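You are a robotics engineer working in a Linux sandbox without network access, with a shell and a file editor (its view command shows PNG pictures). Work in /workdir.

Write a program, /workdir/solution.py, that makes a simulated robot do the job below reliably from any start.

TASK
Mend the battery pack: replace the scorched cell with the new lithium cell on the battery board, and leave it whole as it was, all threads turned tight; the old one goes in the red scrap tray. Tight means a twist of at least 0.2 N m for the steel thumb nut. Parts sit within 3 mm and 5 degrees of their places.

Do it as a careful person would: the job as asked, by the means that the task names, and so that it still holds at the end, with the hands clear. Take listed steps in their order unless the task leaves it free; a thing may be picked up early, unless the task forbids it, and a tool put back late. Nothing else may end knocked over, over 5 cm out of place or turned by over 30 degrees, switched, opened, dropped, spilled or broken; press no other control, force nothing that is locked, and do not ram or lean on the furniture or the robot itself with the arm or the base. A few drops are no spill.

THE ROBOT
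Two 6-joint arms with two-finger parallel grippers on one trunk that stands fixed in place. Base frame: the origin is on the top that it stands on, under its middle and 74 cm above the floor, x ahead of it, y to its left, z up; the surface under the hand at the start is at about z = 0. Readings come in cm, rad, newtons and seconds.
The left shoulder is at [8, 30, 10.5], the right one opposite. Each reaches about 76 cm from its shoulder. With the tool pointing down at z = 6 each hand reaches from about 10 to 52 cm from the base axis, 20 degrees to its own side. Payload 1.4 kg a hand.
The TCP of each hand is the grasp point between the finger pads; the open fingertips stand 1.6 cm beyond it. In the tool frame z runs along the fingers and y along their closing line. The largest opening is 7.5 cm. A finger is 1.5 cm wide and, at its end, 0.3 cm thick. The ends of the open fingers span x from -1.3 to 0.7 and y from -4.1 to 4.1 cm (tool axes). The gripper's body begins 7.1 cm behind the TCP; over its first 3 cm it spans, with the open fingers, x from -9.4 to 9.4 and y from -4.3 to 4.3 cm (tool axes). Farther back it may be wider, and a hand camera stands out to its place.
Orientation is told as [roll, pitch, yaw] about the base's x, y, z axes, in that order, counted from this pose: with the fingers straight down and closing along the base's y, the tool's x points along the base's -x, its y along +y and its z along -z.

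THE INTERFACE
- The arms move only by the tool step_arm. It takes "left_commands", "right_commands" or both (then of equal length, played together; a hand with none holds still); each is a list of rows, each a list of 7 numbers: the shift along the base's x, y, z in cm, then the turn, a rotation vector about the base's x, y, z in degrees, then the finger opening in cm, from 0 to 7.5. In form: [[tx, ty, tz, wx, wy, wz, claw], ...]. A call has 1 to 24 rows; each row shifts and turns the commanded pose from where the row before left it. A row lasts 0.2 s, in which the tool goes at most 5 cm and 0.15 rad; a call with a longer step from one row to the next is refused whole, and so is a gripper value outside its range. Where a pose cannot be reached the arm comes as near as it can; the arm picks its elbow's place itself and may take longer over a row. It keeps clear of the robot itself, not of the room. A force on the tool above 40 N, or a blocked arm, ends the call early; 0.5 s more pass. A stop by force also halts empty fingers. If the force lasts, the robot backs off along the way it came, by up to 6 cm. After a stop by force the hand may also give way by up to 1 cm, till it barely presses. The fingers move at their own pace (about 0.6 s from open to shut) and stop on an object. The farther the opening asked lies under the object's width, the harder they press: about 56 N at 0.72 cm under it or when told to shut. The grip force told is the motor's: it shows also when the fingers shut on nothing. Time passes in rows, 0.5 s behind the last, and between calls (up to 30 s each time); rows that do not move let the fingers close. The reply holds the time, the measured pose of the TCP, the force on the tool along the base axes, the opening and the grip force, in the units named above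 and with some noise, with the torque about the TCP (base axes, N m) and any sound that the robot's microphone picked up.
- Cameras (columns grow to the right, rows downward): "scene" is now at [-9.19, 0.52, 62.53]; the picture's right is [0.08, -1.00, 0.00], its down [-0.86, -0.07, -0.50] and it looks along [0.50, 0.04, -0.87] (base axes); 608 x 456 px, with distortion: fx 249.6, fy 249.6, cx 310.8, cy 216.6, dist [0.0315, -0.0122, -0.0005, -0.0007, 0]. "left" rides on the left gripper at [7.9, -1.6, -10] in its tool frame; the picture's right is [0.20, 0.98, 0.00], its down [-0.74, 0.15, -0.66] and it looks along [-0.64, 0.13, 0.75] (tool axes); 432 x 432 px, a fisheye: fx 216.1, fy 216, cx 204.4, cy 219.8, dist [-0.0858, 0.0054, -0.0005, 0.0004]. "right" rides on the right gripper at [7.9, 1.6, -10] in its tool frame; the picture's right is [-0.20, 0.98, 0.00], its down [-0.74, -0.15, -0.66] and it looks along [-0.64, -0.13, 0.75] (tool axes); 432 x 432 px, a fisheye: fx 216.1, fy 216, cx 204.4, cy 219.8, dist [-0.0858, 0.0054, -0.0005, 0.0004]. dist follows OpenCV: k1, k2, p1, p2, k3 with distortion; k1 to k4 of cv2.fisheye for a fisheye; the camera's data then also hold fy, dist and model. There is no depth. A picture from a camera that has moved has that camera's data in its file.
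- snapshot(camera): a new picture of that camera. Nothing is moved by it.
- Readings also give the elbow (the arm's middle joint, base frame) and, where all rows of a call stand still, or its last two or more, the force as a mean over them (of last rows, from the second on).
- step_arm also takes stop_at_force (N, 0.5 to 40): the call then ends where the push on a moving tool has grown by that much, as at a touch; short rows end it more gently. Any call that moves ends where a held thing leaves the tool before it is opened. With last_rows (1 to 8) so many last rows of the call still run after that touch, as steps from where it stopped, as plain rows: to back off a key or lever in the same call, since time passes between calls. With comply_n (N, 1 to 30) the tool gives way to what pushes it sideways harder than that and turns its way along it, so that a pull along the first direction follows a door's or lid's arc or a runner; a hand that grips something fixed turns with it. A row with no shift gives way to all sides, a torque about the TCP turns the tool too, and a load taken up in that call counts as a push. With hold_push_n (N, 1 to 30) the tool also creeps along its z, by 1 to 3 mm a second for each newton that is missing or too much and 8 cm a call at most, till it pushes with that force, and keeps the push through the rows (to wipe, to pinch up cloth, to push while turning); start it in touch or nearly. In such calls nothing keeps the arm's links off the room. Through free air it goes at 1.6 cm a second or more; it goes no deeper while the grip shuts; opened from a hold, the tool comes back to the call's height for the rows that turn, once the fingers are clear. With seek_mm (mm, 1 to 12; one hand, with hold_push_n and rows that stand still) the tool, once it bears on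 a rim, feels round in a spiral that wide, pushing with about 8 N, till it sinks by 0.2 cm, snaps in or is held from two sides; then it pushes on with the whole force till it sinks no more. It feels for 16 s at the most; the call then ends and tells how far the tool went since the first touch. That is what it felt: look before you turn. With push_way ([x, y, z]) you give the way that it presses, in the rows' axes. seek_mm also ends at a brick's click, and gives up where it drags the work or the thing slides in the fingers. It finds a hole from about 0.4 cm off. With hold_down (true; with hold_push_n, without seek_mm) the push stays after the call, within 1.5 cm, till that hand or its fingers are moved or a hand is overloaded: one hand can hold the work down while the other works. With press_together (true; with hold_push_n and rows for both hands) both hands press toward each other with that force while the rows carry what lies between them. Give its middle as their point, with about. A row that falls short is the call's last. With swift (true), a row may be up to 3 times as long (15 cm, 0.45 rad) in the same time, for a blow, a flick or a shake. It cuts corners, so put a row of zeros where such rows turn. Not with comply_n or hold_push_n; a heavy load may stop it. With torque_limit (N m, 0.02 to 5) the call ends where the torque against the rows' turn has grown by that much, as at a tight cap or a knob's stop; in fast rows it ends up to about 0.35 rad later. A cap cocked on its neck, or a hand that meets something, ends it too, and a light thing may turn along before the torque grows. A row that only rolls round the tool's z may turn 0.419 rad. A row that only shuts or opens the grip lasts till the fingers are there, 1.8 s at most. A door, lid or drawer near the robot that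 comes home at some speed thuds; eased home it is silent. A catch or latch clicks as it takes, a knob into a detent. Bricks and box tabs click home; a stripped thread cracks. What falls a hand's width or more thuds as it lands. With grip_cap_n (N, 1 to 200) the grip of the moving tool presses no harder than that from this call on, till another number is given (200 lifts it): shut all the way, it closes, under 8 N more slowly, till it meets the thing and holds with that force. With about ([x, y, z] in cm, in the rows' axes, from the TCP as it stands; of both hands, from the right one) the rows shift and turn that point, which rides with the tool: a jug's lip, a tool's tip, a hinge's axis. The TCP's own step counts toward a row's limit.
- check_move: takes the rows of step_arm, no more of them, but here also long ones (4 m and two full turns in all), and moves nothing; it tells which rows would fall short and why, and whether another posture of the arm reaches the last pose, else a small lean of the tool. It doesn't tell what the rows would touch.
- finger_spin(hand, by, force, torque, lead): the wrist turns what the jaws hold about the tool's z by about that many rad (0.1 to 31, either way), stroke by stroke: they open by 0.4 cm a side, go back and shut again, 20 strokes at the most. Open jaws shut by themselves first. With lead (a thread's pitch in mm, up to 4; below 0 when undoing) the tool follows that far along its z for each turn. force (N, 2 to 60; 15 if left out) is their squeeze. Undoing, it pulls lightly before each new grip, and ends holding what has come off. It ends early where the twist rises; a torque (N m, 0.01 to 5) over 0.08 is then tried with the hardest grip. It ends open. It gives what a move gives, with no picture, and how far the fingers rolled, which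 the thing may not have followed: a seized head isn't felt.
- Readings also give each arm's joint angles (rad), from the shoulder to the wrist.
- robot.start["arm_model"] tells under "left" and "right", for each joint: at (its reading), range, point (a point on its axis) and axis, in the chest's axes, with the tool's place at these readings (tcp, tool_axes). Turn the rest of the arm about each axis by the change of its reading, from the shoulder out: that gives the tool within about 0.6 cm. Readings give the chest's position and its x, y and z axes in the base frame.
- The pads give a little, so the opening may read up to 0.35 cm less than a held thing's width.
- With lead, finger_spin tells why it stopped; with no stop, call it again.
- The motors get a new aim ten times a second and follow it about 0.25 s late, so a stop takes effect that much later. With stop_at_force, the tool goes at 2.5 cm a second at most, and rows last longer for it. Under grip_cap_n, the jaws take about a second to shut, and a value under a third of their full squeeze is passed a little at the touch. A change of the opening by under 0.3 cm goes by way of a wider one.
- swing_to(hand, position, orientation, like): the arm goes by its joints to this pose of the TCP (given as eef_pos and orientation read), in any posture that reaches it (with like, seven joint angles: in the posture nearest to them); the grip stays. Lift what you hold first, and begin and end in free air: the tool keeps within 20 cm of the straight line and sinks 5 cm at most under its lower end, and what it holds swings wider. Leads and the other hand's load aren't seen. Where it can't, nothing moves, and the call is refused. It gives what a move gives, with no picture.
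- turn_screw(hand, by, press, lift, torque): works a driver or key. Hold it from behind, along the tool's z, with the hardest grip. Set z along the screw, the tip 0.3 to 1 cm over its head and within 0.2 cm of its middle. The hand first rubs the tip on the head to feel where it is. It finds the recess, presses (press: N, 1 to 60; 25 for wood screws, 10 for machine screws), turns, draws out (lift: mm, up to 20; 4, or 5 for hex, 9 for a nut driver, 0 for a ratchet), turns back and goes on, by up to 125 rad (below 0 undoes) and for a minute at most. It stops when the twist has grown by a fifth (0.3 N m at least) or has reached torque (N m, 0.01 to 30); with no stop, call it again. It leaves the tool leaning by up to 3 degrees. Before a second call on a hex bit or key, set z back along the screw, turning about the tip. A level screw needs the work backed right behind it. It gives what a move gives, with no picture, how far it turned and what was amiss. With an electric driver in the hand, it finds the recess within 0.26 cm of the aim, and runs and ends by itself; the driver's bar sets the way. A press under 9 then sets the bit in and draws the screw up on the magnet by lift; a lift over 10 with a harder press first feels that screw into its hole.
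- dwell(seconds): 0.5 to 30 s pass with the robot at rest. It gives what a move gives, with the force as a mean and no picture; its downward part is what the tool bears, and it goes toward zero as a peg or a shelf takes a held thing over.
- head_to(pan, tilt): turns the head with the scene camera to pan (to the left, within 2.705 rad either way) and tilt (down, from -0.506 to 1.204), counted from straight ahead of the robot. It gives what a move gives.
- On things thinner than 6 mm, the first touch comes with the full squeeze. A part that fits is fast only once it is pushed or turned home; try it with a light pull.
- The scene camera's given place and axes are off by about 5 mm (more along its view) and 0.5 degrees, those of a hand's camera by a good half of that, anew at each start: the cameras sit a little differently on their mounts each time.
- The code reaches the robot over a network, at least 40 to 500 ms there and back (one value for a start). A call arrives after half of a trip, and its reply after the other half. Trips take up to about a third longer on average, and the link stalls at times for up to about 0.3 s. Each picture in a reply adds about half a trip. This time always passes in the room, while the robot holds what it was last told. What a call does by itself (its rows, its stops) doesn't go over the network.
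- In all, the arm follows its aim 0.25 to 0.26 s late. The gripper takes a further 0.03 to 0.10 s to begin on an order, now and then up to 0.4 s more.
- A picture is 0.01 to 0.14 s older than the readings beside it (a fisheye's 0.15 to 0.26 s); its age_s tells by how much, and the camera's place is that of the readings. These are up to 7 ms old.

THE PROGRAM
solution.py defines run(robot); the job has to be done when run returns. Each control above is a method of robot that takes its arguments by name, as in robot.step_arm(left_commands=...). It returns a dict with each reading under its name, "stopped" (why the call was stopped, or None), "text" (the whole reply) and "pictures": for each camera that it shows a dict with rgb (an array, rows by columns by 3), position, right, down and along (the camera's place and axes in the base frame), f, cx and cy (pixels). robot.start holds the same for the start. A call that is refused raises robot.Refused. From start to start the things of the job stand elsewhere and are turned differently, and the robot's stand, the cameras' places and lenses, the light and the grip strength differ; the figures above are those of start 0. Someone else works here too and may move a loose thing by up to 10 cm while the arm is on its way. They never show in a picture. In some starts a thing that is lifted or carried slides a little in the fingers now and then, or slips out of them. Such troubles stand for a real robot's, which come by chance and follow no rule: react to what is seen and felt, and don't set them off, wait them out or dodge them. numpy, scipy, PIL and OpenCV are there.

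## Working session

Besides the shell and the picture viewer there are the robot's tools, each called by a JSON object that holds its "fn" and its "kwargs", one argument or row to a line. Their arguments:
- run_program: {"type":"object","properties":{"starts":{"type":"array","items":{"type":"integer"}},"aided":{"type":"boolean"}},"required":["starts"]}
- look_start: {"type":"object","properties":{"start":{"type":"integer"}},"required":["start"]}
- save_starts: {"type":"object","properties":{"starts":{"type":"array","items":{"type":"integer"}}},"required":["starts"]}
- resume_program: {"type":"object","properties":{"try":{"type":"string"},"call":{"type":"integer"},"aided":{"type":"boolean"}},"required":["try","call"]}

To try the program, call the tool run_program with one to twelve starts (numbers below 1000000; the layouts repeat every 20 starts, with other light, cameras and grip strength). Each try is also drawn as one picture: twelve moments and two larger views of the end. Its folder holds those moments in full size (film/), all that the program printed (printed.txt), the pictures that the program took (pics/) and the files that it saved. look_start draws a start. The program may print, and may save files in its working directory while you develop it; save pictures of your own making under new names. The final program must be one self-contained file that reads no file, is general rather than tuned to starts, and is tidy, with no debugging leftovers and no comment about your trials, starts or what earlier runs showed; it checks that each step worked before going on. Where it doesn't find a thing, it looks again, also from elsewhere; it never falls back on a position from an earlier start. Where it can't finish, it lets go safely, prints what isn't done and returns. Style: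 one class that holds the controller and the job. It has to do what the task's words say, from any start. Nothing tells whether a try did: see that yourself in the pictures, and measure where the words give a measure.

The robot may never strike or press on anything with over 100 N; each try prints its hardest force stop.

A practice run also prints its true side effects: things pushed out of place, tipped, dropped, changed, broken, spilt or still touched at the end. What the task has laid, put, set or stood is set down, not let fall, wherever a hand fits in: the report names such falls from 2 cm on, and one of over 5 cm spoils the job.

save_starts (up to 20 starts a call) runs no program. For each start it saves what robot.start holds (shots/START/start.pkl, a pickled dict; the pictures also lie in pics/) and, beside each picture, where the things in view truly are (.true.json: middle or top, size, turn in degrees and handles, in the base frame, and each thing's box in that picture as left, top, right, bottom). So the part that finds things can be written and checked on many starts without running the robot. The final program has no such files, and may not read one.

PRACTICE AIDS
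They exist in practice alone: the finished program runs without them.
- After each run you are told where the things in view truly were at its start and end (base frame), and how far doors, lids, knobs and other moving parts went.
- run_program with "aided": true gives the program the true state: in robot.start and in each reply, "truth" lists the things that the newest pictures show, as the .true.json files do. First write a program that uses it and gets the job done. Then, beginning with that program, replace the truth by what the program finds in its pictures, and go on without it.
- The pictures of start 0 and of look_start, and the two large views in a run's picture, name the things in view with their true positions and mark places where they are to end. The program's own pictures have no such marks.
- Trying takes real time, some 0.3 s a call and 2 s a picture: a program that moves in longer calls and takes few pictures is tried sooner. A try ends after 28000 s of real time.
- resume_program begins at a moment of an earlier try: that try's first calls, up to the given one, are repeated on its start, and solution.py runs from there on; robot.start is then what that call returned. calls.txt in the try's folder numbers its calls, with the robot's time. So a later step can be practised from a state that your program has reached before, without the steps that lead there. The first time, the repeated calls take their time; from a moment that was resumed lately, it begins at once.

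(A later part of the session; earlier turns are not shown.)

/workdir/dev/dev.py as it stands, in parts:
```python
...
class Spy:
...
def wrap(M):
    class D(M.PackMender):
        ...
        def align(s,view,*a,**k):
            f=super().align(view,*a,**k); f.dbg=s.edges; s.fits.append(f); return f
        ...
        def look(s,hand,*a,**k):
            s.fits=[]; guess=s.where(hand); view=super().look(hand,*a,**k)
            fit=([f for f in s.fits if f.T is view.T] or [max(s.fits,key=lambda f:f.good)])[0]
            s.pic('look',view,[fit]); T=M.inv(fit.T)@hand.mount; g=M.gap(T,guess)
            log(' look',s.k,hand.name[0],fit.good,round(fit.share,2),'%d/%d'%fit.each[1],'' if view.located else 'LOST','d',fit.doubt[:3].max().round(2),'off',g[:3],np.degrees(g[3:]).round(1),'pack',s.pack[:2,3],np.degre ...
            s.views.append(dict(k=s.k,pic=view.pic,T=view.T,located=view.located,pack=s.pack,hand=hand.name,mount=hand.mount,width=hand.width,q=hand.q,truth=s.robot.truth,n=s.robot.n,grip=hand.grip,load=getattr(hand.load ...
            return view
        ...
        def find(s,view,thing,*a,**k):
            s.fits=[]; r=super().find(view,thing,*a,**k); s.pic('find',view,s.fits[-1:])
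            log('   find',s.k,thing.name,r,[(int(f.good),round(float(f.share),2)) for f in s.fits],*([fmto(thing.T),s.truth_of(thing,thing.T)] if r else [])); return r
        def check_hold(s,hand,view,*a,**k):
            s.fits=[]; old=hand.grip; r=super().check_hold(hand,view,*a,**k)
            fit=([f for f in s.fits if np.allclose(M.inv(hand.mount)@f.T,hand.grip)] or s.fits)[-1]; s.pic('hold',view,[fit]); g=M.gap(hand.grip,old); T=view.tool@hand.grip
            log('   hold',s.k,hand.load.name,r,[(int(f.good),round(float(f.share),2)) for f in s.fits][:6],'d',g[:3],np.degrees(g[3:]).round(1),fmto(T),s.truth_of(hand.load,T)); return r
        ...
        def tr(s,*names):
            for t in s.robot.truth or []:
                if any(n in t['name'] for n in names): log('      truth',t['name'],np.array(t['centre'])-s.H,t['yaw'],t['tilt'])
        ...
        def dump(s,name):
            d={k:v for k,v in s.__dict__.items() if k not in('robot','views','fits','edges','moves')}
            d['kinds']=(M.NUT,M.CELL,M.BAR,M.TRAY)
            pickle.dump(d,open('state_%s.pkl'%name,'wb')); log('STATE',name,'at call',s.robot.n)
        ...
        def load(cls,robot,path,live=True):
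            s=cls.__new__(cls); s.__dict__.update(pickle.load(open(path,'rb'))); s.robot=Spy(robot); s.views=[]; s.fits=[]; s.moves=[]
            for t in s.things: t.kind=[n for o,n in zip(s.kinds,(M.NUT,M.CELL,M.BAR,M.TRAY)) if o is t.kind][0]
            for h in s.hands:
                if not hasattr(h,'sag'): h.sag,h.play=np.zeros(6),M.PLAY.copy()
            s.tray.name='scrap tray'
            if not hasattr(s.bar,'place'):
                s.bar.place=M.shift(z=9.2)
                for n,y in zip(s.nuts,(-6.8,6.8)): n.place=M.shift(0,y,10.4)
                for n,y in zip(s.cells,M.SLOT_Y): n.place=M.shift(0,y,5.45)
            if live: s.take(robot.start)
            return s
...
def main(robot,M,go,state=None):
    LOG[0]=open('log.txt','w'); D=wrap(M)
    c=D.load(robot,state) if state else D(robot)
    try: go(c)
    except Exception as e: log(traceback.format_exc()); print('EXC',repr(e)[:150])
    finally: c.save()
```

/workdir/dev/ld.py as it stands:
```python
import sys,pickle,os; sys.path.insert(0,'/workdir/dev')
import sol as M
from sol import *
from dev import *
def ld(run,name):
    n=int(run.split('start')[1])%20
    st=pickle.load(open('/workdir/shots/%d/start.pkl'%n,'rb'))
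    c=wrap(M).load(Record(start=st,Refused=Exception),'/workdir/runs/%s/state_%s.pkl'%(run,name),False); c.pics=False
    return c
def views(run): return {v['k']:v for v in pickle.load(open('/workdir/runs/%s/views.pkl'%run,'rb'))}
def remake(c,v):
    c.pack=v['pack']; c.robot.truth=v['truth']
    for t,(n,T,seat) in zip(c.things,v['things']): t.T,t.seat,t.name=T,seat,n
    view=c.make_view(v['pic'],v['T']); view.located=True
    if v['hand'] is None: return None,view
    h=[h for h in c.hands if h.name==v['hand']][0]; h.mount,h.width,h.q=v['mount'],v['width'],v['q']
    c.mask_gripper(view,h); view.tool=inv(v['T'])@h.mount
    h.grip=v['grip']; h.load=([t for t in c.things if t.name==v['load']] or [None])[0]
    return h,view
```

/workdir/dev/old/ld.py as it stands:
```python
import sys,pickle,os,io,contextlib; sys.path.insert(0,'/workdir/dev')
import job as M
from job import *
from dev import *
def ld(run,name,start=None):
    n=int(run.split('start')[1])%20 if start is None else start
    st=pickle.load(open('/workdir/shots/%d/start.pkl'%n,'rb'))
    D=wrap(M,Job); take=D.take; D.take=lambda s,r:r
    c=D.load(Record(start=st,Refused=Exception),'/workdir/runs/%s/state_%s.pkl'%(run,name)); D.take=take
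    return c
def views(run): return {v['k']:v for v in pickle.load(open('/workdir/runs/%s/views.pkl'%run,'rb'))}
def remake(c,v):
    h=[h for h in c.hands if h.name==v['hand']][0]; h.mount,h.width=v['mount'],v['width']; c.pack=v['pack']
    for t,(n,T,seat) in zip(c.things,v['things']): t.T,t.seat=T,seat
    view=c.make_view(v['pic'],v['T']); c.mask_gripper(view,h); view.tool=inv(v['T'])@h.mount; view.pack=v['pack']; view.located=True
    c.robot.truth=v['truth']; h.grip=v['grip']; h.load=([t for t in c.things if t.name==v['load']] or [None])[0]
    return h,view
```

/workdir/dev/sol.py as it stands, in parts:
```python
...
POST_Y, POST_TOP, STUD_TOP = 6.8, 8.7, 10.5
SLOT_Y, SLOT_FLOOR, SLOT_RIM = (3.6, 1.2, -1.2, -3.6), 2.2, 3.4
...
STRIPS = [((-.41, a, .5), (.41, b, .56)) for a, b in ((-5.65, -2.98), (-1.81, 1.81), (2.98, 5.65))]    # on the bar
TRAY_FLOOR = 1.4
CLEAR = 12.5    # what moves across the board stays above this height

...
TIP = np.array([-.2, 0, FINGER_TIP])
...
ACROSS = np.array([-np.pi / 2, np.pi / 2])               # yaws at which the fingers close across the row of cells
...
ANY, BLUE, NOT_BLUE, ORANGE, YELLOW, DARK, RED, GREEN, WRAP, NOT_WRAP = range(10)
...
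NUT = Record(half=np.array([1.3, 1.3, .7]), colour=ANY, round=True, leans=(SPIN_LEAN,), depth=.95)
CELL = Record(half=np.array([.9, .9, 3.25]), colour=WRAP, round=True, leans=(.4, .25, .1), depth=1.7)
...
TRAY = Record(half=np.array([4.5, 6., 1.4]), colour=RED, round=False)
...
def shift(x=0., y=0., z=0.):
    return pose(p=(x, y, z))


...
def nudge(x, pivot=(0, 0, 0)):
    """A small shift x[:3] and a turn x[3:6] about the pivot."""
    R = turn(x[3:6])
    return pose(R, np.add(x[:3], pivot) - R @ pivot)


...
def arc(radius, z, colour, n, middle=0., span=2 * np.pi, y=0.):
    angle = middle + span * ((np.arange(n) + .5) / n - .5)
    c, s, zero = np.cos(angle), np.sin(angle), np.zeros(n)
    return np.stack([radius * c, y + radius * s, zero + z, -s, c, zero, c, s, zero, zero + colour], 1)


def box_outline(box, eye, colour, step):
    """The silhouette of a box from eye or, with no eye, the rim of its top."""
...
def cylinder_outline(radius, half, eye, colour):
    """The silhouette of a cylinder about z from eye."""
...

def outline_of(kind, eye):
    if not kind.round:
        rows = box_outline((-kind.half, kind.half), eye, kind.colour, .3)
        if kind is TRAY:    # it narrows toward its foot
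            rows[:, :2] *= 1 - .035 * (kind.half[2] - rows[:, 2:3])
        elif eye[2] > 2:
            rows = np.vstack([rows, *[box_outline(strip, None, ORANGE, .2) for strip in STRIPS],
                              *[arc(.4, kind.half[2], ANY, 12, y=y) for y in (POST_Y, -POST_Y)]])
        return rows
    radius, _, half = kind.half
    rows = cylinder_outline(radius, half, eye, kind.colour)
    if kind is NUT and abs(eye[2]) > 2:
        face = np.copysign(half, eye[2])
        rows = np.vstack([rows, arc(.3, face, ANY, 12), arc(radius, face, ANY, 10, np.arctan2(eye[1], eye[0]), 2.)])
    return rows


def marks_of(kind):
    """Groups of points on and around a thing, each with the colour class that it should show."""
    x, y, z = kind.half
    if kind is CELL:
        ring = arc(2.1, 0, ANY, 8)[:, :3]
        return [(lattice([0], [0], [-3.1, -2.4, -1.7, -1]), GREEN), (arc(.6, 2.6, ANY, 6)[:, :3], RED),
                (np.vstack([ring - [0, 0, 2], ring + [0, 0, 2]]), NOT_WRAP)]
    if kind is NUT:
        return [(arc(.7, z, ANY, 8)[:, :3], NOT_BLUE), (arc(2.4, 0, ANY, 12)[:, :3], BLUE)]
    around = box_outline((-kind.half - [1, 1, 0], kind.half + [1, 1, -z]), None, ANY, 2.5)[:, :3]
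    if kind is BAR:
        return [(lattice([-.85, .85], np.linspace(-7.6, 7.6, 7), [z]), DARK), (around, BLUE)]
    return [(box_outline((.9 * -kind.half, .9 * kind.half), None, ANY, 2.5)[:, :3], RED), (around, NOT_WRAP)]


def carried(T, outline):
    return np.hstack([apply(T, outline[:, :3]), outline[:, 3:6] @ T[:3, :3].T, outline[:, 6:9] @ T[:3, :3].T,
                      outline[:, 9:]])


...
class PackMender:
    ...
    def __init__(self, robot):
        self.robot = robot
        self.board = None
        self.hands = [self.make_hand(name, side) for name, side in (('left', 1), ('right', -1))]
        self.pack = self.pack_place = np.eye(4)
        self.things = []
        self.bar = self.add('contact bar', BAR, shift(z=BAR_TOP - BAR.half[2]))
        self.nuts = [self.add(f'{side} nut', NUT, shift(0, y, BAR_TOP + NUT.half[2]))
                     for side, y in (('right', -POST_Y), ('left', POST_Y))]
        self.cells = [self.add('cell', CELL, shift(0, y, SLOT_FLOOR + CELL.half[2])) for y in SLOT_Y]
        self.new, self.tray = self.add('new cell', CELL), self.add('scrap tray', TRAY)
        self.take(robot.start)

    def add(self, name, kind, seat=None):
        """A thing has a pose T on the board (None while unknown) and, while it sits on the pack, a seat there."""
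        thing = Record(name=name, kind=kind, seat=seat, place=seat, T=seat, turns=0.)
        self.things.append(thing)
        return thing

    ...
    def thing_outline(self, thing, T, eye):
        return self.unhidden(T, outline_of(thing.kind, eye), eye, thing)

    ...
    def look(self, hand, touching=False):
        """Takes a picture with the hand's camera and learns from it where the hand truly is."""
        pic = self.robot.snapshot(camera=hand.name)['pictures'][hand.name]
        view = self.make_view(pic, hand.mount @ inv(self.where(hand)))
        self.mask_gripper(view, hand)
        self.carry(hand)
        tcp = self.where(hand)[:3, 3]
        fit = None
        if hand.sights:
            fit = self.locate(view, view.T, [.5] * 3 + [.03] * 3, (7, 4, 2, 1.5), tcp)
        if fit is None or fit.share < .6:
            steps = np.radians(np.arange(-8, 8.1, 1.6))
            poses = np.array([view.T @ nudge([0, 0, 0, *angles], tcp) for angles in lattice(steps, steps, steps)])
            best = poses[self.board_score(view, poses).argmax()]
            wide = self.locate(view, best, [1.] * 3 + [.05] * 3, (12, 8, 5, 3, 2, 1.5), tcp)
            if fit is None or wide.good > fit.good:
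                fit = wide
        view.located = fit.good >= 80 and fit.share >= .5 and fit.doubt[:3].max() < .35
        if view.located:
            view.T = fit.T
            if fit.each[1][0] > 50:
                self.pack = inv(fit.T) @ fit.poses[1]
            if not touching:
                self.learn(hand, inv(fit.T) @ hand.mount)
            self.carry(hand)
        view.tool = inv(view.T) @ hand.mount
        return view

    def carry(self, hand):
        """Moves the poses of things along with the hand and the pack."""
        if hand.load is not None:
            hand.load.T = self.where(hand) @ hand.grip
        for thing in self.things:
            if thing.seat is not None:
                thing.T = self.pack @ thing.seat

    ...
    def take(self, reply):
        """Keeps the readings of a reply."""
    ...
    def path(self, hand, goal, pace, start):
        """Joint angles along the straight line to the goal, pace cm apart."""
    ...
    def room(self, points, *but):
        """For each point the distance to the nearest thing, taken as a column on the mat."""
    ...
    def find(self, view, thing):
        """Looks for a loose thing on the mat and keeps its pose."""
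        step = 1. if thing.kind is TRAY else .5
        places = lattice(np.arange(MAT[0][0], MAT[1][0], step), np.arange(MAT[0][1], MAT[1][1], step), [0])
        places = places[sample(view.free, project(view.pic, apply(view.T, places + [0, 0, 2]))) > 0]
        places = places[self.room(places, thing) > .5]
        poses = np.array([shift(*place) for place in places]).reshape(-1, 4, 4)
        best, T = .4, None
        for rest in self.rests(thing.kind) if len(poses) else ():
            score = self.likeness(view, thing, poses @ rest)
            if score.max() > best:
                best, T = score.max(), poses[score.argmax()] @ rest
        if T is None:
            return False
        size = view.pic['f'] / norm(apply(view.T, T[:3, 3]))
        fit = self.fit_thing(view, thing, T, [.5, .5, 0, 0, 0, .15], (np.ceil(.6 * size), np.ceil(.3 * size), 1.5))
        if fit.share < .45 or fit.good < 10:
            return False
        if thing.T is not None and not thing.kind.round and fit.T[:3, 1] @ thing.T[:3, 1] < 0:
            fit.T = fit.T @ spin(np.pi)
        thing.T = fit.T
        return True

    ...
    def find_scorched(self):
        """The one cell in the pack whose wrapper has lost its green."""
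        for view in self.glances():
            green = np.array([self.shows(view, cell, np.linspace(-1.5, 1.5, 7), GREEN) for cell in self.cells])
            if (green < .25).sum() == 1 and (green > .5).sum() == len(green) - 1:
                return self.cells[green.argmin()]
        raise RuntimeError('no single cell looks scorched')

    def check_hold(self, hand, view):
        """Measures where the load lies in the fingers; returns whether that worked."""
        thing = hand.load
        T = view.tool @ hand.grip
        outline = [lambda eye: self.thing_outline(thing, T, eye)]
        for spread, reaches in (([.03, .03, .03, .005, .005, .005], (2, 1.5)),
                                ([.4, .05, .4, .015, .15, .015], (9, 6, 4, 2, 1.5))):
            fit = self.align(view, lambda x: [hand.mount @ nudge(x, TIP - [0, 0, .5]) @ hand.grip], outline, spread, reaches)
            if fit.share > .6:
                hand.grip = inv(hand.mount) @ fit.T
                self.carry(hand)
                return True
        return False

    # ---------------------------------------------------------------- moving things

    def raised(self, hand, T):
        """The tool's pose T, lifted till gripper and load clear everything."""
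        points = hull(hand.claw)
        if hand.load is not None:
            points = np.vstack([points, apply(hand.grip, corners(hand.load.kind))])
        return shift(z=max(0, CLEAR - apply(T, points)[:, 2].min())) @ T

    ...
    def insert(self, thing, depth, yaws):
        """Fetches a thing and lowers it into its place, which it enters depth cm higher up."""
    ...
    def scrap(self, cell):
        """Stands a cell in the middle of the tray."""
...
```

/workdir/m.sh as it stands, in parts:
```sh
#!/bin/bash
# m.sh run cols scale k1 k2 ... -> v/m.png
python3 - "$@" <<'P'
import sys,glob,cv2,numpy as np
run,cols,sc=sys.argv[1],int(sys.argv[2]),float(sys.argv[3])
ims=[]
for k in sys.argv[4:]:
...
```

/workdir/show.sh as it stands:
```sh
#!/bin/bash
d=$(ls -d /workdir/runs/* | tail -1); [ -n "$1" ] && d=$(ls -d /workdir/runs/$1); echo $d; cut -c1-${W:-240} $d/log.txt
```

View /workdir/v/m.png

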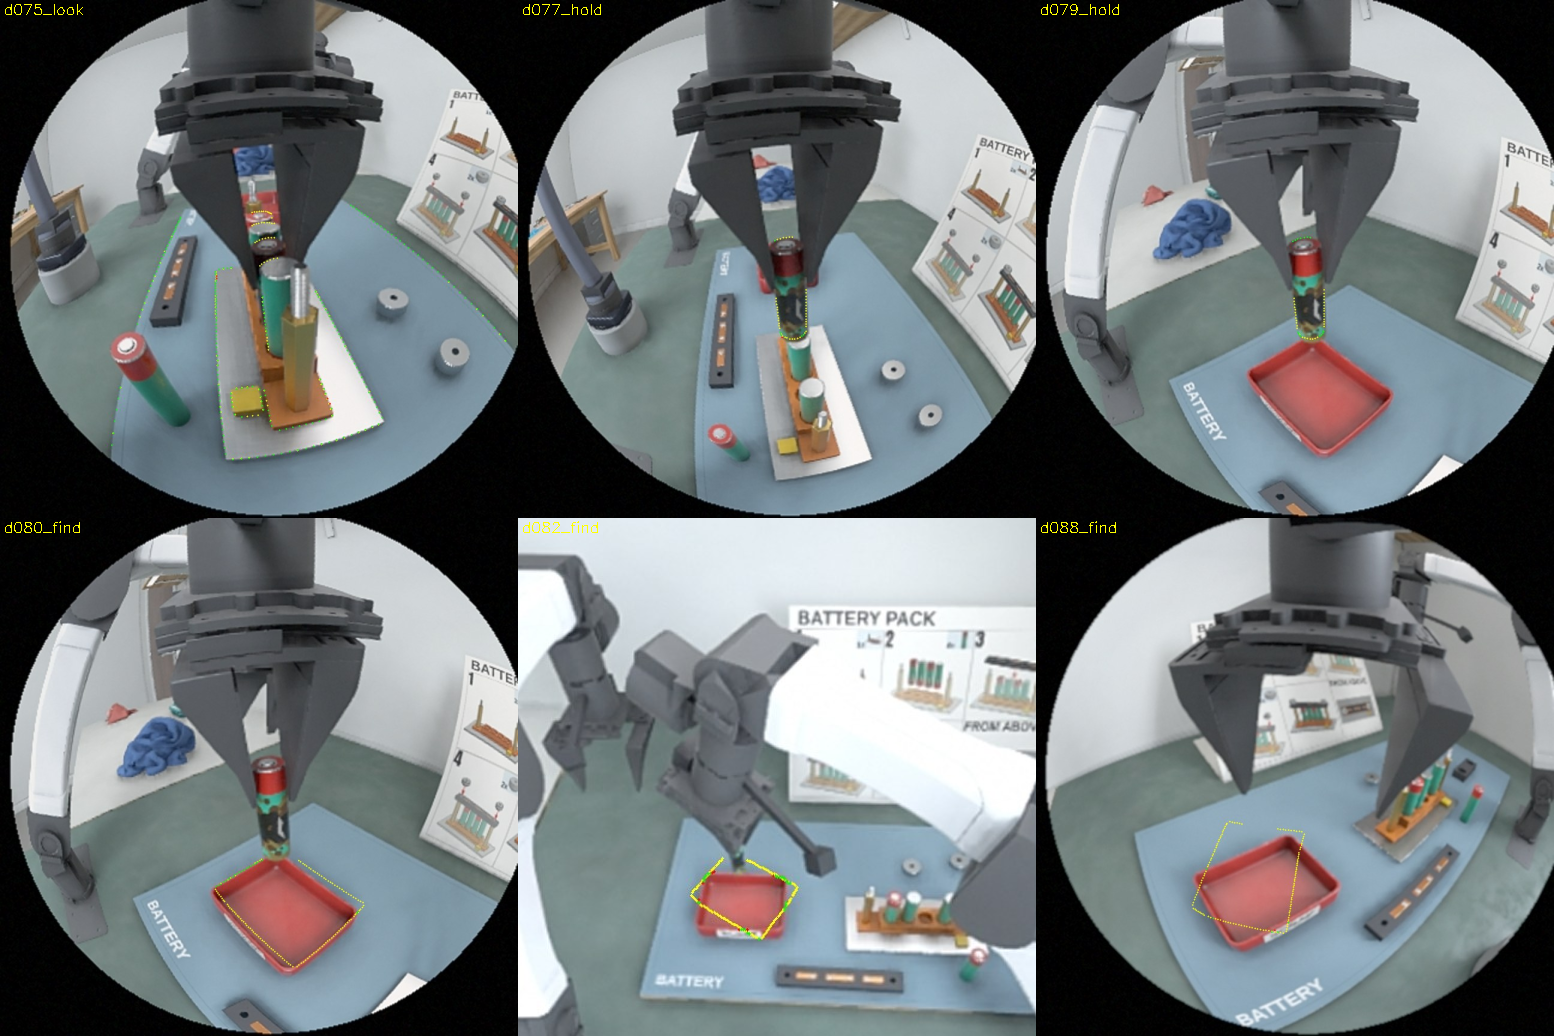

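```bash
cd /workdir; cat > dev/ed.py <<'E'
class Ed:
    def __init__(s,f='/workdir/dev/sol.py'): s.f=f; s.s=open(f).read()
    def rep(s,a,b,n=1):
        assert s.s.count(a)==n,(s.s.count(a),a)
        s.s=s.s.replace(a,b)
    def between(s,a,b,new):
        i=s.s.index(a); j=s.s.index(b,i) if b else len(s.s); s.s=s.s[:i]+new+s.s[j:]
    def __enter__(s): return s
    def __exit__(s,t,*a):
        if t is None: compile(s.s,s.f,'exec'); open(s.f,'w').write(s.s)
E
python3 - <<'E'
import sys; sys.path.insert(0,'dev')
from ed import Ed
with Ed() as e:
    e.rep("""        thing = Record(name=name, kind=kind, seat=seat, place=seat, T=seat, turns=0.)""",
          """        thing = Record(name=name, kind=kind, colour=kind.colour, seat=seat, place=seat, T=seat, turns=0.)""")
    e.rep("""def outline_of(kind, eye):
    if not kind.round:
        rows = box_outline((-kind.half, kind.half), eye, kind.colour, .3)""","""def outline_of(kind, eye, colour):
    if not kind.round:
        rows = box_outline((-kind.half, kind.half), eye, colour, .3)""")
    e.rep("rows = cylinder_outline(radius, half, eye, kind.colour)","rows = cylinder_outline(radius, half, eye, colour)")
    e.rep("outline_of(thing.kind, eye), eye, thing)","outline_of(thing.kind, eye, thing.colour), eye, thing)")
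    e.rep("""        places = places[self.room(places, thing) > .5]
""","""        places = places[self.room(places, thing, self.old, *[hand.load for hand in self.hands]) > .5]
""")
    e.rep("""        self.take(robot.start)
""","""        self.old = None
        self.take(robot.start)
""")
    e.rep("""        \"\"\"The one cell in the pack whose wrapper has lost its green.\"\"\"""","""        \"\"\"Finds the one cell in the pack whose wrapper has lost its green.\"\"\"""")
    e.rep("""                return self.cells[green.argmin()]
""","""                self.old = self.cells[green.argmin()]
                self.old.name, self.old.colour, self.new.place = 'scorched cell', ANY, self.old.place
                return
""")
with Ed('/workdir/dev/dev.py') as e:
    e.rep("""            s.tray.name='scrap tray'
""","""            s.tray.name='scrap tray'
            if not hasattr(s,'old'): s.old=None
            for t in s.things:
                if not hasattr(t,'colour'): t.colour=t.kind.colour
""")
E
cat > solution.py <<'E'
import sys; sys.path.insert(0,'/workdir/dev')
import sol as M
from sol import *
from dev import *
def run(robot): main(robot,M,go,'/workdir/runs/016_start3/state_barparked.pkl')
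def go(c):
    c.find_scorched()
    c.scrap(c.old); c.dump('scrapped')
    c.insert(c.new,SLOT_RIM-SLOT_FLOOR,ACROSS); c.dump('cellin')
    c.insert(c.bar,STUD_TOP-POST_TOP,ACROSS); c.dump('baron')
    c.look(c.hands[1]); c.tr('bar','cell','holder')
E
```

```text
(no output)
```

{"fn": "resume_program", "kwargs": {
  "try": "016_start3",
  "call": 269,
  "aided": true
}}

```text
start 3: the program ran to its end; ended at 647 s after 61 calls; force stops 0; side effects: pk cell2 is still touched; picture: runs/020_start3/film.png
truly, at the start (base frame, cm): lithium cell middle [27.0, -9.4, 5.5], turned -90.0 degrees; lithium cell middle [27.0, -11.8, 5.5], turned -90.0 degrees; lithium cell middle [19.6, -19.2, 4.3], turned 44.0 degrees; lithium cell middle [27.0, -16.6, 5.5], turned -90.0 degrees; contact bar middle [27.0, -13.0, 9.2], turned -90.0 degrees; steel thumb nut middle [27.0, -6.2, 10.4], turned -90.0 degrees; steel thumb nut middle [27.0, -19.8, 10.4], turned -90.0 degrees; scorched cell middle [27.0, -14.2, 5.5], turned -90.0 degrees; scrap top [28.0, 11.0, 1.4], turned -90.0 degrees; battery board middle [30.0, -13.0, 1.3], turned -90.0 degrees; cell holder middle [27.0, -13.0, 5.8], turned -90.0 degrees; red scrap tray middle [28.0, 11.0, 2.4], turned -90.0 degrees; battery leaflet middle [60.0, -14.9, 13.3], turned -89.0 degrees; blue t-shirt middle [31.7, 60.7, 3.2], its own corners (two of the hem, then the upper outer ends) [[29.5, 58.1, 0.1], [30.4, 64.4, 0.1], [29.4, 69.7, 0.1], [35.6, 57.2, 0.1]], the middle of its top edge [32.8, 62.7, 5.8], 18% lying open
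truly, at the end (base frame, cm): lithium cell middle [26.5, -9.4, 5.5], turned -90.0 degrees; lithium cell middle [26.5, -11.8, 5.5], turned -90.0 degrees; lithium cell middle [26.5, -14.2, 12.3], turned 118.0 degrees; lithium cell middle [26.6, -16.6, 5.5], turned -90.0 degrees; contact bar middle [18.1, -2.7, 1.5], turned -91.0 degrees; steel thumb nut middle [36.0, -13.4, 1.7], turned -2.0 degrees; steel thumb nut middle [37.4, -20.5, 1.7], turned 40.0 degrees; scorched cell middle [27.9, 10.5, 4.7], turned -120.0 degrees; scrap top [28.0, 11.0, 1.4], turned -90.0 degrees; cell holder middle [26.5, -13.0, 5.8], turned -90.0 degrees; battery board middle [30.0, -13.0, 1.3], turned -90.0 degrees; red scrap tray middle [28.0, 11.0, 2.4], turned -90.0 degrees; battery leaflet middle [60.0, -14.9, 13.3], turned -89.0 degrees; blue t-shirt middle [31.7, 60.7, 3.2], its own corners (two of the hem, then the upper outer ends) [[29.5, 58.1, 0.1], [30.4, 64.4, 0.1], [29.4, 69.7, 0.1], [35.6, 57.2, 0.1]], the middle of its top edge [32.8, 62.7, 5.8], 18% lying open
EXC RuntimeError('the new cell cannot be lined up with its place')
```

```bash
cd /workdir; W=200 ./show.sh | tail -n +5
```

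```text
 look 75 r 229 0.85 158/197  d 0.22 off [ 0.1  -0.06 -0.05] [ 0.1 -0.  -0.1] pack [-0.39  0.1 ] 0.5 TCP [-0.46 -1.82  8.26] tilt [ -0.3 -21. ] yaw 91.4 w 1.75 # 14 t 581.1
 look 76 r 278 0.8 182/252  d 0.17 off [-0.07 -0.01  0.04] [ 0.  0. -0.] pack [-0.43  0.09] 0.5 TCP [-1.02 -1.94 18.16] tilt [  0.3 -20.3] yaw 92.1 w 1.7 # 18 t 587.6
   hold 77 scorched cell True [(41, 0.85)] d [-0.03  0.02  0.  ] [-0.  -0.2 -0. ] [-0.98 -1.23 15.35] tilt [0.3 0.6] yaw 1.2 ERR [ 0.12  0.17 -0.05] true yaw 1.0 tilt 1
 look 78 r 79 1.0 9/9 LOST d 0.15 off [-0.01 -0.22 -0.25] [-1.  -0.2  0.6] pack [-0.43  0.09] 0.5 TCP [-0.05 23.21 18.1 ] tilt [-10.6 -16.6] yaw 61.1 w 1.7 # 22 t 592.8
   hold 79 scorched cell True [(45, 0.94)] d [-0.02  0.    0.01] [ 0.1 -0.2 -0. ] [ 0.38 24.04 15.55] tilt [0.2 0.2] yaw -30.4 ERR [0.08 0.44 0.15] true yaw -30.0 tilt 2
   find 80 scrap tray True [(62, 0.45)] [ 0.98 24.74  2.4 ] tilt [0. 0.] yaw -179.7 ERR [-0.02  0.74  0.  ] true yaw 0.0 tilt 0
 look 81 r 62 1.0 4/4 LOST d 0.13 off [-0.01 -0.1  -0.4 ] [-0.8 -0.   0.8] pack [-0.43  0.09] 0.5 TCP [ 0.48 23.09  8.18] tilt [-10.3 -15.6] yaw 60.5 w 1.7 # 25 t 597.3
   hold 82 scorched cell True [(23, 0.96)] d [0.01 0.02 0.01] [-0. -0.  0.] [ 0.89 23.75  5.75] tilt [0.6 1.3] yaw -31.3 ERR [0.09 0.25 0.25] true yaw -31.0 tilt 3
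STATE scrapped at call 28
   check_move right hand would fall short: row 4 (row 4: the arm would meet the robot's body; short by 1.1 cm and 0.0 rad; n
   check_move right hand would fall short: row 3, 4 (row 3: the arm would meet the robot's body; short by 4.0 cm and 0.0 rad
 look 83 r 444 0.85 229/289  d 0.04 off [-0.05 -0.05 -0.06] [-0.5  0.2  0.9] pack [-0.4   0.08] 0.4 TCP [-8.58 -6.41 14.29] tilt [-21.4  -6. ] yaw 16.0 w 4.2 # 35 t 609.1
   find 84 new cell True [(72, 0.9)] [-7.42 -6.11  4.25] tilt [-0. -0.] yaw -8.4 ERR [-0.02  0.09 -0.05] true yaw -46.0 tilt 0
 look 85 r 377 0.88 178/225  d 0.04 off [ 0.06 -0.06 -0.07] [-0.   0.1  0.1] pack [-0.41  0.06] 0.5 TCP [-8.3  -6.44 10.13] tilt [-21.6  -5.9] yaw 15.3 w 4.2 # 37 t 611.5
   find 86 new cell True [(58, 0.72)] [-7.35 -6.09  4.25] tilt [-0. -0.] yaw -0.1 ERR [ 0.05  0.11 -0.05] true yaw -46.0 tilt 0
   trim [ 0.13 -0.    0.12] -> [ 0.11 -0.08  0.04  0.  ] in 3
 look 87 r 344 0.91 148/181  d 0.04 off [ 0.06 -0.08 -0.02] [-0.1  0.1 -0.2] pack [-0.41  0.08] 0.2 TCP [-8.3  -6.16  7.16] tilt [-21.8  -5.5] yaw 16.2 w 1.68 # 43 t 620.0
 look 88 r 464 0.87 237/287  d 0.05 off [-0.06 -0.08  0.  ] [-0.5  0.2 -0.2] pack [-0.34  0.12] 0.4 TCP [-8.67 -5.97 18.55] tilt [-20.8  -4.9] yaw 16.6 w 1.68 # 46 t 625.1
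   hold 89 new cell True [(28, 0.58), (30, 0.62)] d [ 0.07  0.01 -0.06] [-0.1 -1.8  0. ] [-7.85 -5.84 15.65] tilt [-0.7  0.2] yaw 0.3 ERR [0.05 0.16 0.05] true yaw -45.0 tilt 2
 look 90 r 283 0.79 185/260  d 0.17 off [-0.01  0.06  0.03] [0.1 0.  0.2] pack [-0.41  0.06] 0.5 TCP [-0.42 -1.83 18.64] tilt [ -0.7 -20.5] yaw 90.2 w 1.69 # 50 t 630.9
   hold 91 new cell True [(37, 0.77)] d [-0.    0.01  0.  ] [ 0.  0. -0.] [-0.34 -1.06 15.73] tilt [0.1 0.3] yaw 73.9 ERR [0.16 0.04 0.13] true yaw 28.0 tilt 2
 look 92 r 279 0.87 186/227  d 0.18 off [ 0.01 -0.04 -0.03] [-0.   0.1  0.2] pack [-0.41  0.01] 0.5 TCP [-0.45 -1.98 15.51] tilt [ -0.7 -20.5] yaw 90.0 w 1.69 # 52 t 634.1
   hold 93 new cell False [(26, 0.54), (26, 0.54)] d [0. 0. 0.] [0. 0. 0.] [-0.38 -1.2  12.59] tilt [0.1 0.2] yaw 73.7 ERR [ 0.12 -0.    0.09] true yaw 28.0 tilt 2
 look 94 r 285 0.87 190/234  d 0.17 off [ 0.07 -0.08  0.07] [ 0.   0.  -0.2] pack [-0.4 -0. ] 0.6 TCP [-0.53 -2.08 16.49] tilt [ -0.6 -20.5] yaw 90.0 w 1.69 # 54 t 636.7
   hold 95 new cell True [(27, 0.56), (29, 0.62)] d [-0.15  0.02 -0.24] [-0.2  6.4  0.1] [-0.48 -1.24 13.85] tilt [0.5 6.6] yaw 73.5 ERR [0.12 0.06 0.35] true yaw 28.0 tilt 2
 look 96 r 280 0.86 184/228  d 0.16 off [-0.11  0.01 -0.03] [ 0.1 -0.1  0.1] pack [-0.44  0.02] 0.5 TCP [-0.53 -2.41 15.26] tilt [ -1.5 -26.5] yaw 90.0 w 1.69 # 56 t 639.5
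   hold 97 new cell False [(22, 0.47), (25, 0.54)] d [0. 0. 0.] [0. 0. 0.] [-0.44 -1.28 12.74] tilt [-0.6  0.1] yaw 73.7 ERR [0.06 0.02 0.34] true yaw 28.0 tilt 5
 look 98 r 284 0.85 185/236  d 0.15 off [ 0.01 -0.02  0.04] [-0.  -0.1 -0.3] pack [-0.44  0.06] 0.5 TCP [-0.57 -2.39 16.3 ] tilt [ -1.7 -26.5] yaw 90.0 w 1.69 # 58 t 641.8
   hold 99 new cell False [(23, 0.49), (23, 0.49)] d [0. 0. 0.] [0. 0. 0.] [-0.47 -1.26 13.78] tilt [-0.7  0. ] yaw 73.7 ERR [0.03 0.04 0.38] true yaw 28.0 tilt 5
 look 100 r 294 0.84 195/248  d 0.15 off [ 0.04 -0.07  0.03] [ 0.  0. -0.] pack [-0.43  0.07] 0.5 TCP [-0.55 -2.37 17.33] tilt [ -1.9 -26.7] yaw 90.0 w 1.69 # 60 t 644.3
   hold 101 new cell True [(30, 0.64)] d [0.01 0.01 0.01] [-0.  0.  0.] [-0.44 -1.24 14.8 ] tilt [-0.9 -0.1] yaw 73.7 ERR [0.06 0.06 0.3 ] true yaw 28.0 tilt 5
Traceback (most recent call last):
  File "/workdir/dev/dev.py", line 122, in main
    try: go(c)
         ~~^^^
  File "solution.py", line 9, in go
    c.insert(c.new,SLOT_RIM-SLOT_FLOOR,ACROSS); c.dump('cellin')
    ~~~~~~~~^^^^^^^^^^^^^^^^^^^^^^^^^^^^^^^^^^
  File "/workdir/dev/sol.py", line 1079, in insert
    self.line_up(hand, shift(z=POST_TOP - SLOT_FLOOR + .8) @ thing.place, yaw_of(tool), fine=False)
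    ~~~~~~~~~~~~^^^^^^^^^^^^^^^^^^^^^^^^^^^^^^^^^^^^^^^^^^^^^^^^^^^^^^^^^^^^^^^^^^^^^^^^^^^^^^^^^^^
  File "/workdir/dev/sol.py", line 1063, in line_up
    raise RuntimeError(f'the {hand.load.name} cannot be lined up with its place')
RuntimeError: the new cell cannot be lined up with its place

real time 127 sim 647.3
```

```bash
cd /workdir; ./m.sh 020_start3 3 0.6 80 89 91 93 95 97
```

```text
(no output)
```

View /workdir/v/m.png

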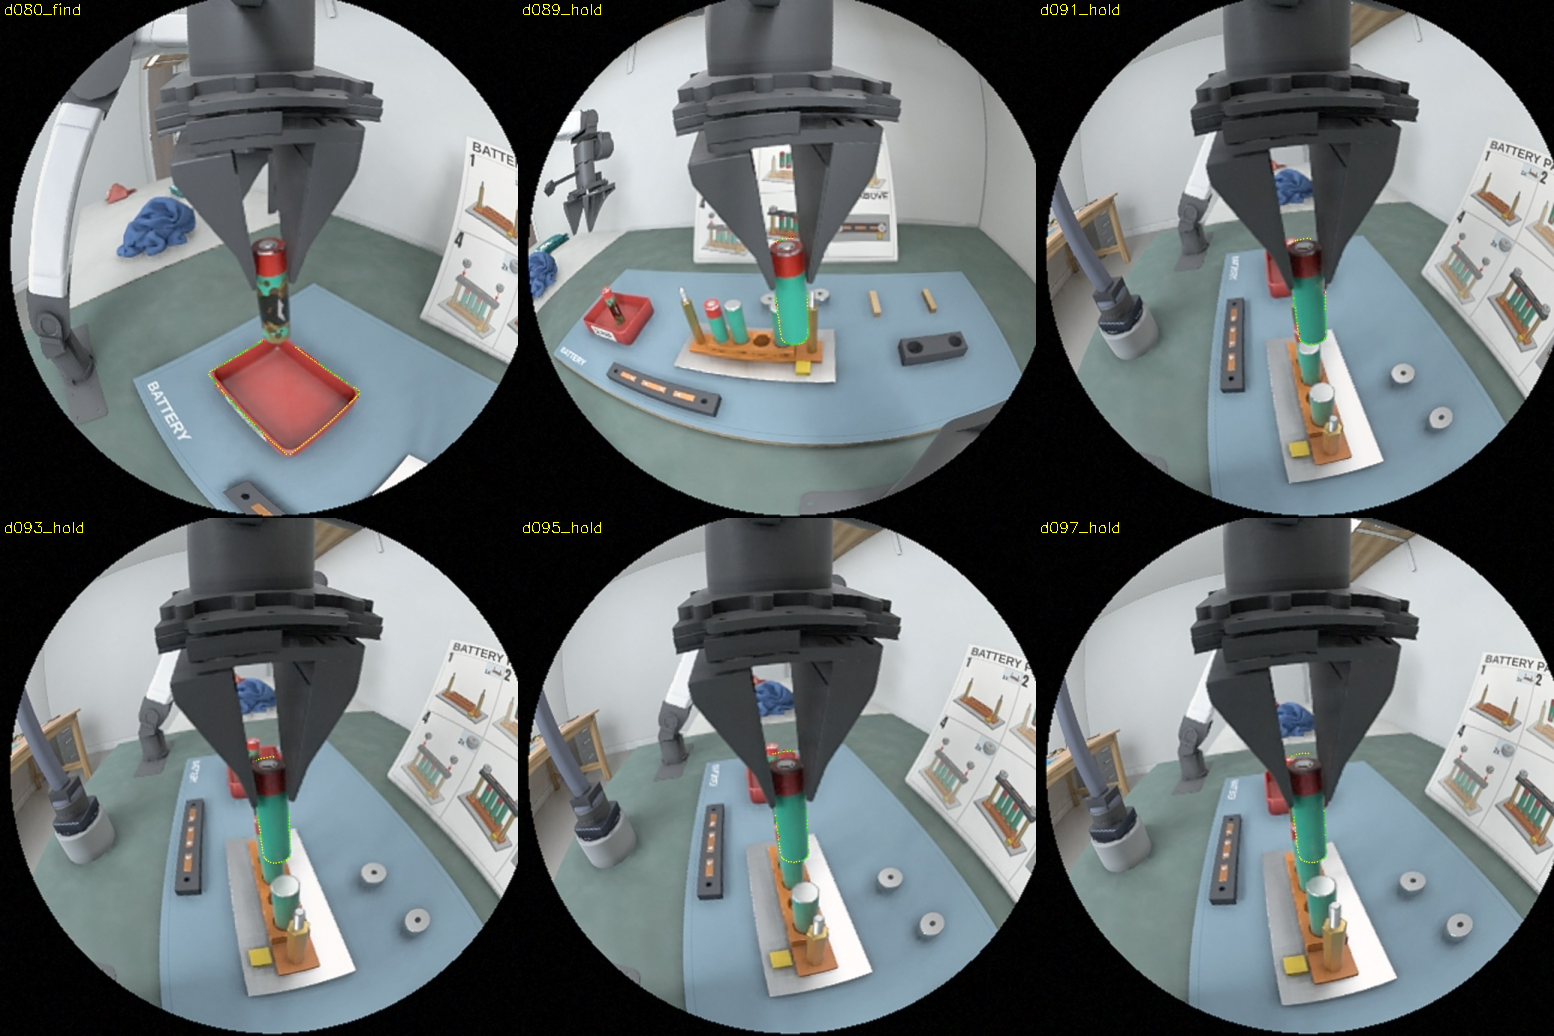

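```bash
cd /workdir; python3 - <<'E'
import cv2,numpy as np
ims=[]
for k,n in ((86,'find'),(89,'hold'),(91,'hold'),(93,'hold')):
    im=cv2.imread('runs/020_start3/d%03d_%s.jpg'%(k,n))
    y0=380 if k>86 else 470
    ims.append(cv2.resize(im[y0:y0+230,385:525],None,fx=3,fy=3,interpolation=cv2.INTER_CUBIC))
cv2.imwrite('v/m.png',np.hstack(ims))
E
```

```text
(no output)
```

View /workdir/v/m.png

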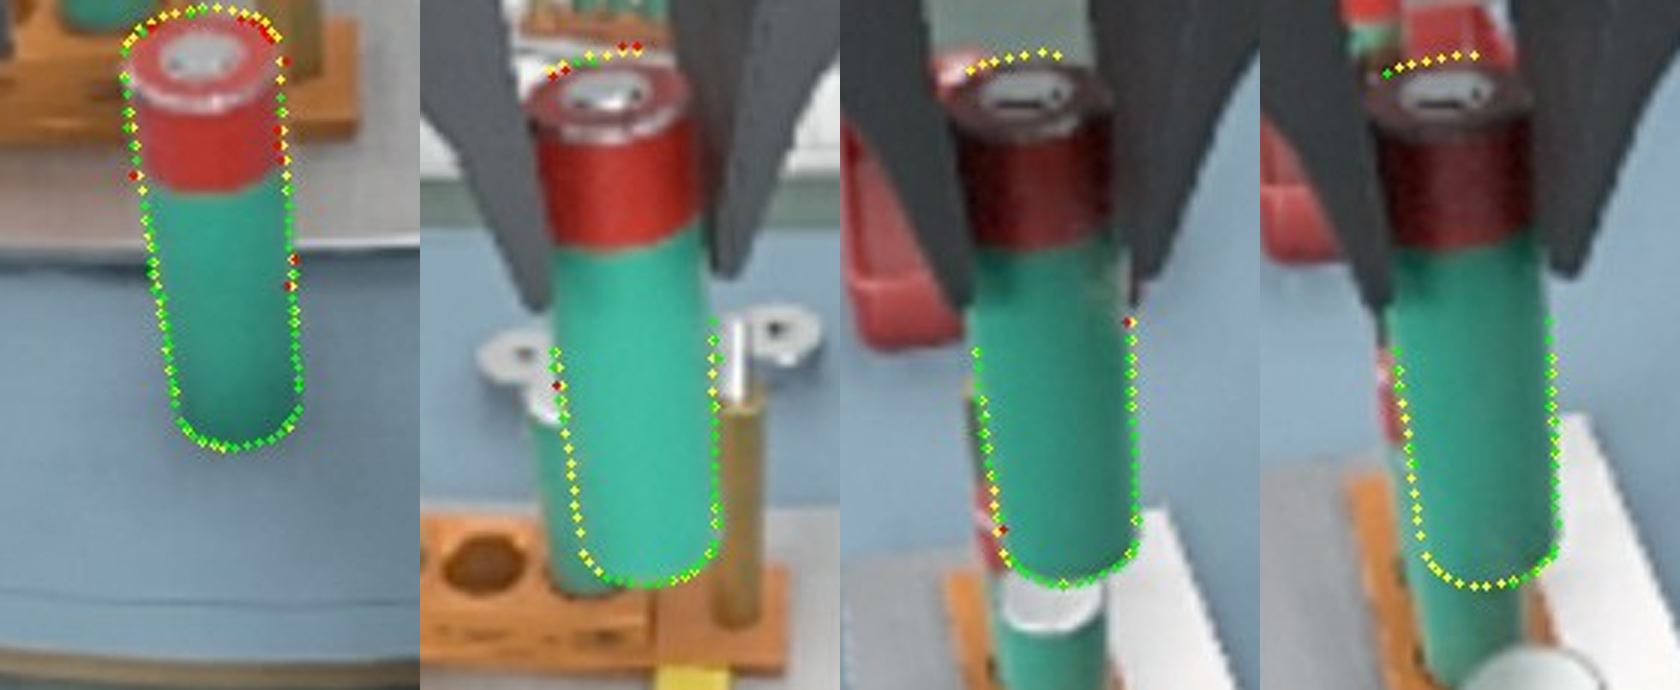

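```bash
cd /workdir/dev; cat > t19.py <<'E'
from ld import *
import glob
for run in ['017_start20','017_start22','017_start23','017_start24','017_start26','017_start27','017_start28']:
    c=ld(run,'warm'); V=views(run)
    for k,v in V.items():
        if v['hand'] is None or v['load'] or k<6 or k>9: continue
        h,view=remake(c,v)
        if not c.find(view,c.new): continue
        T=c.new.T; eye=inv(view.T@T)[:3,3]; f=np.arctan2(eye[1],eye[0]); out=[]
        for z0,mid,col,up in((1.8,f,RED,-1),(3.1,f+np.pi,ANY,1),(3.1,f,ANY,1)):
            rows=arc(.9,z0,col,12,mid,2.); rows[:,6:9]=[0,0,up]
            fit=c.align(view,lambda x:[view.T@T@shift(z=x[0])],[lambda e:rows],[.5],(4,2,1.5)); out+=[z0+fit.x[0],fit.share]
        print(run,k,np.array(out),round(norm(eye),1))
E
python3 t19.py | grep -v find
```

```text
017_start20 6 [1.84 0.92 2.73 0.67 3.1  1.  ] 20.4
017_start20 8 [1.85 1.   2.89 0.67 3.14 1.  ] 17.4
017_start22 6 [1.83 0.58 3.15 1.   2.98 1.  ] 20.2
017_start22 8 [1.78 0.67 3.1  1.   2.98 1.  ] 17.2
017_start23 6 [1.82 1.   3.14 0.75 3.01 1.  ] 19.6
017_start23 8 [1.76 0.75 2.81 0.58 2.98 1.  ] 16.7
017_start24 6 [1.96 1.   3.24 1.   3.17 1.  ] 20.0
017_start24 8 [1.94 1.   2.98 0.67 3.16 1.  ] 17.0
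017_start26 6 [1.91 1.   3.21 1.   3.12 1.  ] 20.8
017_start26 8 [1.92 1.   2.9  0.67 3.1  0.75] 17.6
017_start27 6 [1.91 1.   3.22 1.   3.08 1.  ] 20.4
017_start27 8 [1.84 1.   3.16 1.   3.06 1.  ] 17.3
017_start28 6 [1.75 1.   3.09 1.   2.98 1.  ] 20.3
017_start28 8 [1.84 1.   3.16 1.   3.08 1.  ] 17.2
```

```bash
cd /workdir; python3 - <<'E'
import sys; sys.path.insert(0,'dev')
from ed import Ed
with Ed() as e:
    e.between("def outline_of(kind, eye, colour):","def marks_of(kind):",'''def outline_of(thing, eye):
    """The edges that a thing shows to eye, both in its own frame."""
    kind, colour, facing = thing.kind, thing.colour, np.arctan2(eye[1], eye[0])
    radius, _, half = kind.half
    if kind is CELL:
        rows = [carried(shift(z=-NUB / 2), cylinder_outline(radius, half - NUB / 2, eye + [0, 0, NUB / 2], colour))]
        if thing.seat is None and norm(eye[:2]) > 3:
            rows.append(arc(radius, BAND, ANY, 12, facing, 2.2))
            rows[-1][:, 6:9] = 0, 0, 1
    elif kind is NUT:
        rows, face = [cylinder_outline(radius, half, eye, colour)], np.copysign(half, eye[2])
        if abs(eye[2]) > 2:
            rows += [arc(.3, face, ANY, 12), arc(radius, face, ANY, 10, facing, 2.)]
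    else:
        rows = [box_outline((-kind.half, kind.half), eye, colour, .3)]
        if kind is TRAY:    # it narrows toward its foot
            rows[0][:, :2] *= 1 - .035 * (half - rows[0][:, 2:3])
        elif eye[2] > 2:
            rows += [box_outline(strip, None, ORANGE, .2) for strip in STRIPS]
            rows += [arc(.4, half, ANY, 12, y=y) for y in (POST_Y, -POST_Y) if thing.seat is None]
    return np.vstack(rows)


''')
    e.rep("outline_of(thing.kind, eye, thing.colour), eye, thing)","outline_of(thing, eye), eye, thing)")
    e.rep("""TRAY_FLOOR = 1.4
""","""NUB, BAND = .15, 1.85    # a cell's plus button, and where its red band begins
TRAY_FLOOR = 1.4
""")
    e.between("    def check_hold(self","    # ---------------------------------------------------------------- moving things",'''    def check_hold(self, hand, view):
        """Measures where the load lies in the fingers, in case it has slid; returns whether that worked."""
        thing, T = hand.load, view.tool @ hand.grip
        same, slid = (self.align(view, lambda x: [hand.mount @ nudge(x, TIP - [0, 0, .5]) @ hand.grip],
                                 [lambda eye: self.thing_outline(thing, T, eye)], spread, reaches)
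                      for spread, reaches in (([.03, .03, .03, .005, .005, .005], (2, 1.5)),
                                              ([.4, .05, .4, .015, .15, .015], (9, 6, 4, 2, 1.5))))
        fit = slid if slid.share > same.share + .15 else same
        if fit.share > .45:
            hand.grip = inv(hand.mount) @ fit.T
            self.carry(hand)
        return fit.share > .45

''')
E
cat > dev/t20.py <<'E'
from ld import *
c=ld('020_start3','scrapped'); V=views('020_start3'); g=None
for k in (88,90,92,94,96,98,100):
    h,view=remake(c,V[k])
    if g is not None: h.grip=g
    h.load.T=view.tool@h.grip
    c.check_hold(h,view); g=h.grip
E
cd dev; python3 t20.py
```

```text
   hold 83 new cell True [(28, 0.51), (36, 0.65)] d [-0.    0.01  0.01] [-0.  -0.1 -0. ] [-7.76 -5.81 15.62] tilt [0.8 0.7] yaw 0.3 ERR [0.14 0.19 0.02] true yaw -45.0 tilt 2
   hold 84 new cell True [(41, 0.75), (42, 0.76)] d [-0.    0.01  0.01] [ 0.1 -0.1 -0. ] [-0.34 -0.96 15.68] tilt [0.  1.9] yaw 73.8 ERR [0.16 0.14 0.08] true yaw 28.0 tilt 2
   hold 85 new cell True [(32, 0.58), (31, 0.56)] d [0.01 0.   0.01] [ 0.1 -0.  -0. ] [-0.38 -1.12 12.53] tilt [0.  1.8] yaw 73.7 ERR [0.12 0.08 0.03] true yaw 28.0 tilt 2
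   hold 86 new cell True [(33, 0.6), (34, 0.62)] d [0.   0.   0.01] [ 0.1 -0.  -0. ] [-0.46 -1.21 13.5 ] tilt [0.1 1.7] yaw 73.6 ERR [0.14 0.09 0.  ] true yaw 28.0 tilt 2
   hold 87 new cell True [(28, 0.51), (29, 0.53)] d [-0.01  0.01  0.  ] [ 0.  -0.1 -0. ] [-0.42 -1.2  12.4 ] tilt [-1.  -4.8] yaw 73.7 ERR [ 0.08  0.1  -0.  ] true yaw 28.0 tilt 5
   hold 88 new cell True [(30, 0.55), (30, 0.56)] d [-0.  0.  0.] [ 0.1 -0.  -0. ] [-0.46 -1.18 13.43] tilt [-1.3 -4.9] yaw 73.8 ERR [0.04 0.12 0.03] true yaw 28.0 tilt 5
   hold 89 new cell True [(37, 0.67), (37, 0.69)] d [-0.01 -0.    0.  ] [ 0.1 -0.1 -0. ] [-0.42 -1.15 14.47] tilt [-1.6 -5.2] yaw 73.8 ERR [ 0.08  0.15 -0.03] true yaw 28.0 tilt 5
```

```bash
cd /workdir; sed -i 's/view.located = fit.good >= 80 and/view.located = fit.good >= 50 and/' dev/sol.py
```

```text
(no output)
```

{"fn": "resume_program", "kwargs": {
  "try": "016_start3",
  "call": 269,
  "aided": true
}}

```text
start 3: the program ran to its end; ended at 702 s after 91 calls; force stops 0; side effects: none; picture: runs/021_start3/film.png
truly, at the start (base frame, cm): lithium cell middle [27.0, -9.4, 5.5], turned -90.0 degrees; lithium cell middle [27.0, -11.8, 5.5], turned -90.0 degrees; lithium cell middle [19.6, -19.2, 4.3], turned 44.0 degrees; lithium cell middle [27.0, -16.6, 5.5], turned -90.0 degrees; contact bar middle [27.0, -13.0, 9.2], turned -90.0 degrees; steel thumb nut middle [27.0, -6.2, 10.4], turned -90.0 degrees; steel thumb nut middle [27.0, -19.8, 10.4], turned -90.0 degrees; scorched cell middle [27.0, -14.2, 5.5], turned -90.0 degrees; scrap top [28.0, 11.0, 1.4], turned -90.0 degrees; battery board middle [30.0, -13.0, 1.3], turned -90.0 degrees; cell holder middle [27.0, -13.0, 5.8], turned -90.0 degrees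; red scrap tray middle [28.0, 11.0, 2.4], turned -90.0 degrees; battery leaflet middle [60.0, -14.9, 13.3], turned -89.0 degrees; blue t-shirt middle [31.7, 60.7, 3.2], its own corners (two of the hem, then the upper outer ends) [[29.5, 58.1, 0.1], [30.4, 64.4, 0.1], [29.4, 69.7, 0.1], [35.6, 57.2, 0.1]], the middle of its top edge [32.8, 62.7, 5.8], 18% lying open
truly, at the end (base frame, cm): lithium cell middle [26.5, -9.4, 5.5], turned -90.0 degrees; lithium cell middle [26.5, -11.8, 5.5], turned -90.0 degrees; lithium cell middle [26.6, -14.2, 5.5], turned 119.0 degrees; lithium cell middle [26.6, -16.6, 5.5], turned -90.0 degrees; contact bar middle [26.5, -13.0, 9.2], turned -90.0 degrees; steel thumb nut middle [36.0, -13.4, 1.7], turned -2.0 degrees; steel thumb nut middle [37.4, -20.5, 1.7], turned 40.0 degrees; scorched cell middle [27.7, 10.8, 4.7], turned -121.0 degrees; scrap top [28.0, 11.0, 1.4], turned -90.0 degrees; cell holder middle [26.5, -13.0, 5.8], turned -90.0 degrees; battery board middle [30.0, -13.0, 1.3], turned -90.0 degrees; red scrap tray middle [28.0, 11.0, 2.4], turned -90.0 degrees; battery leaflet middle [60.0, -14.9, 13.3], turned -89.0 degrees; blue t-shirt middle [31.7, 60.7, 3.2], its own corners (two of the hem, then the upper outer ends) [[29.5, 58.1, 0.1], [30.4, 64.4, 0.1], [29.4, 69.7, 0.1], [35.6, 57.2, 0.1]], the middle of its top edge [32.8, 62.7, 5.8], 18% lying open
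```

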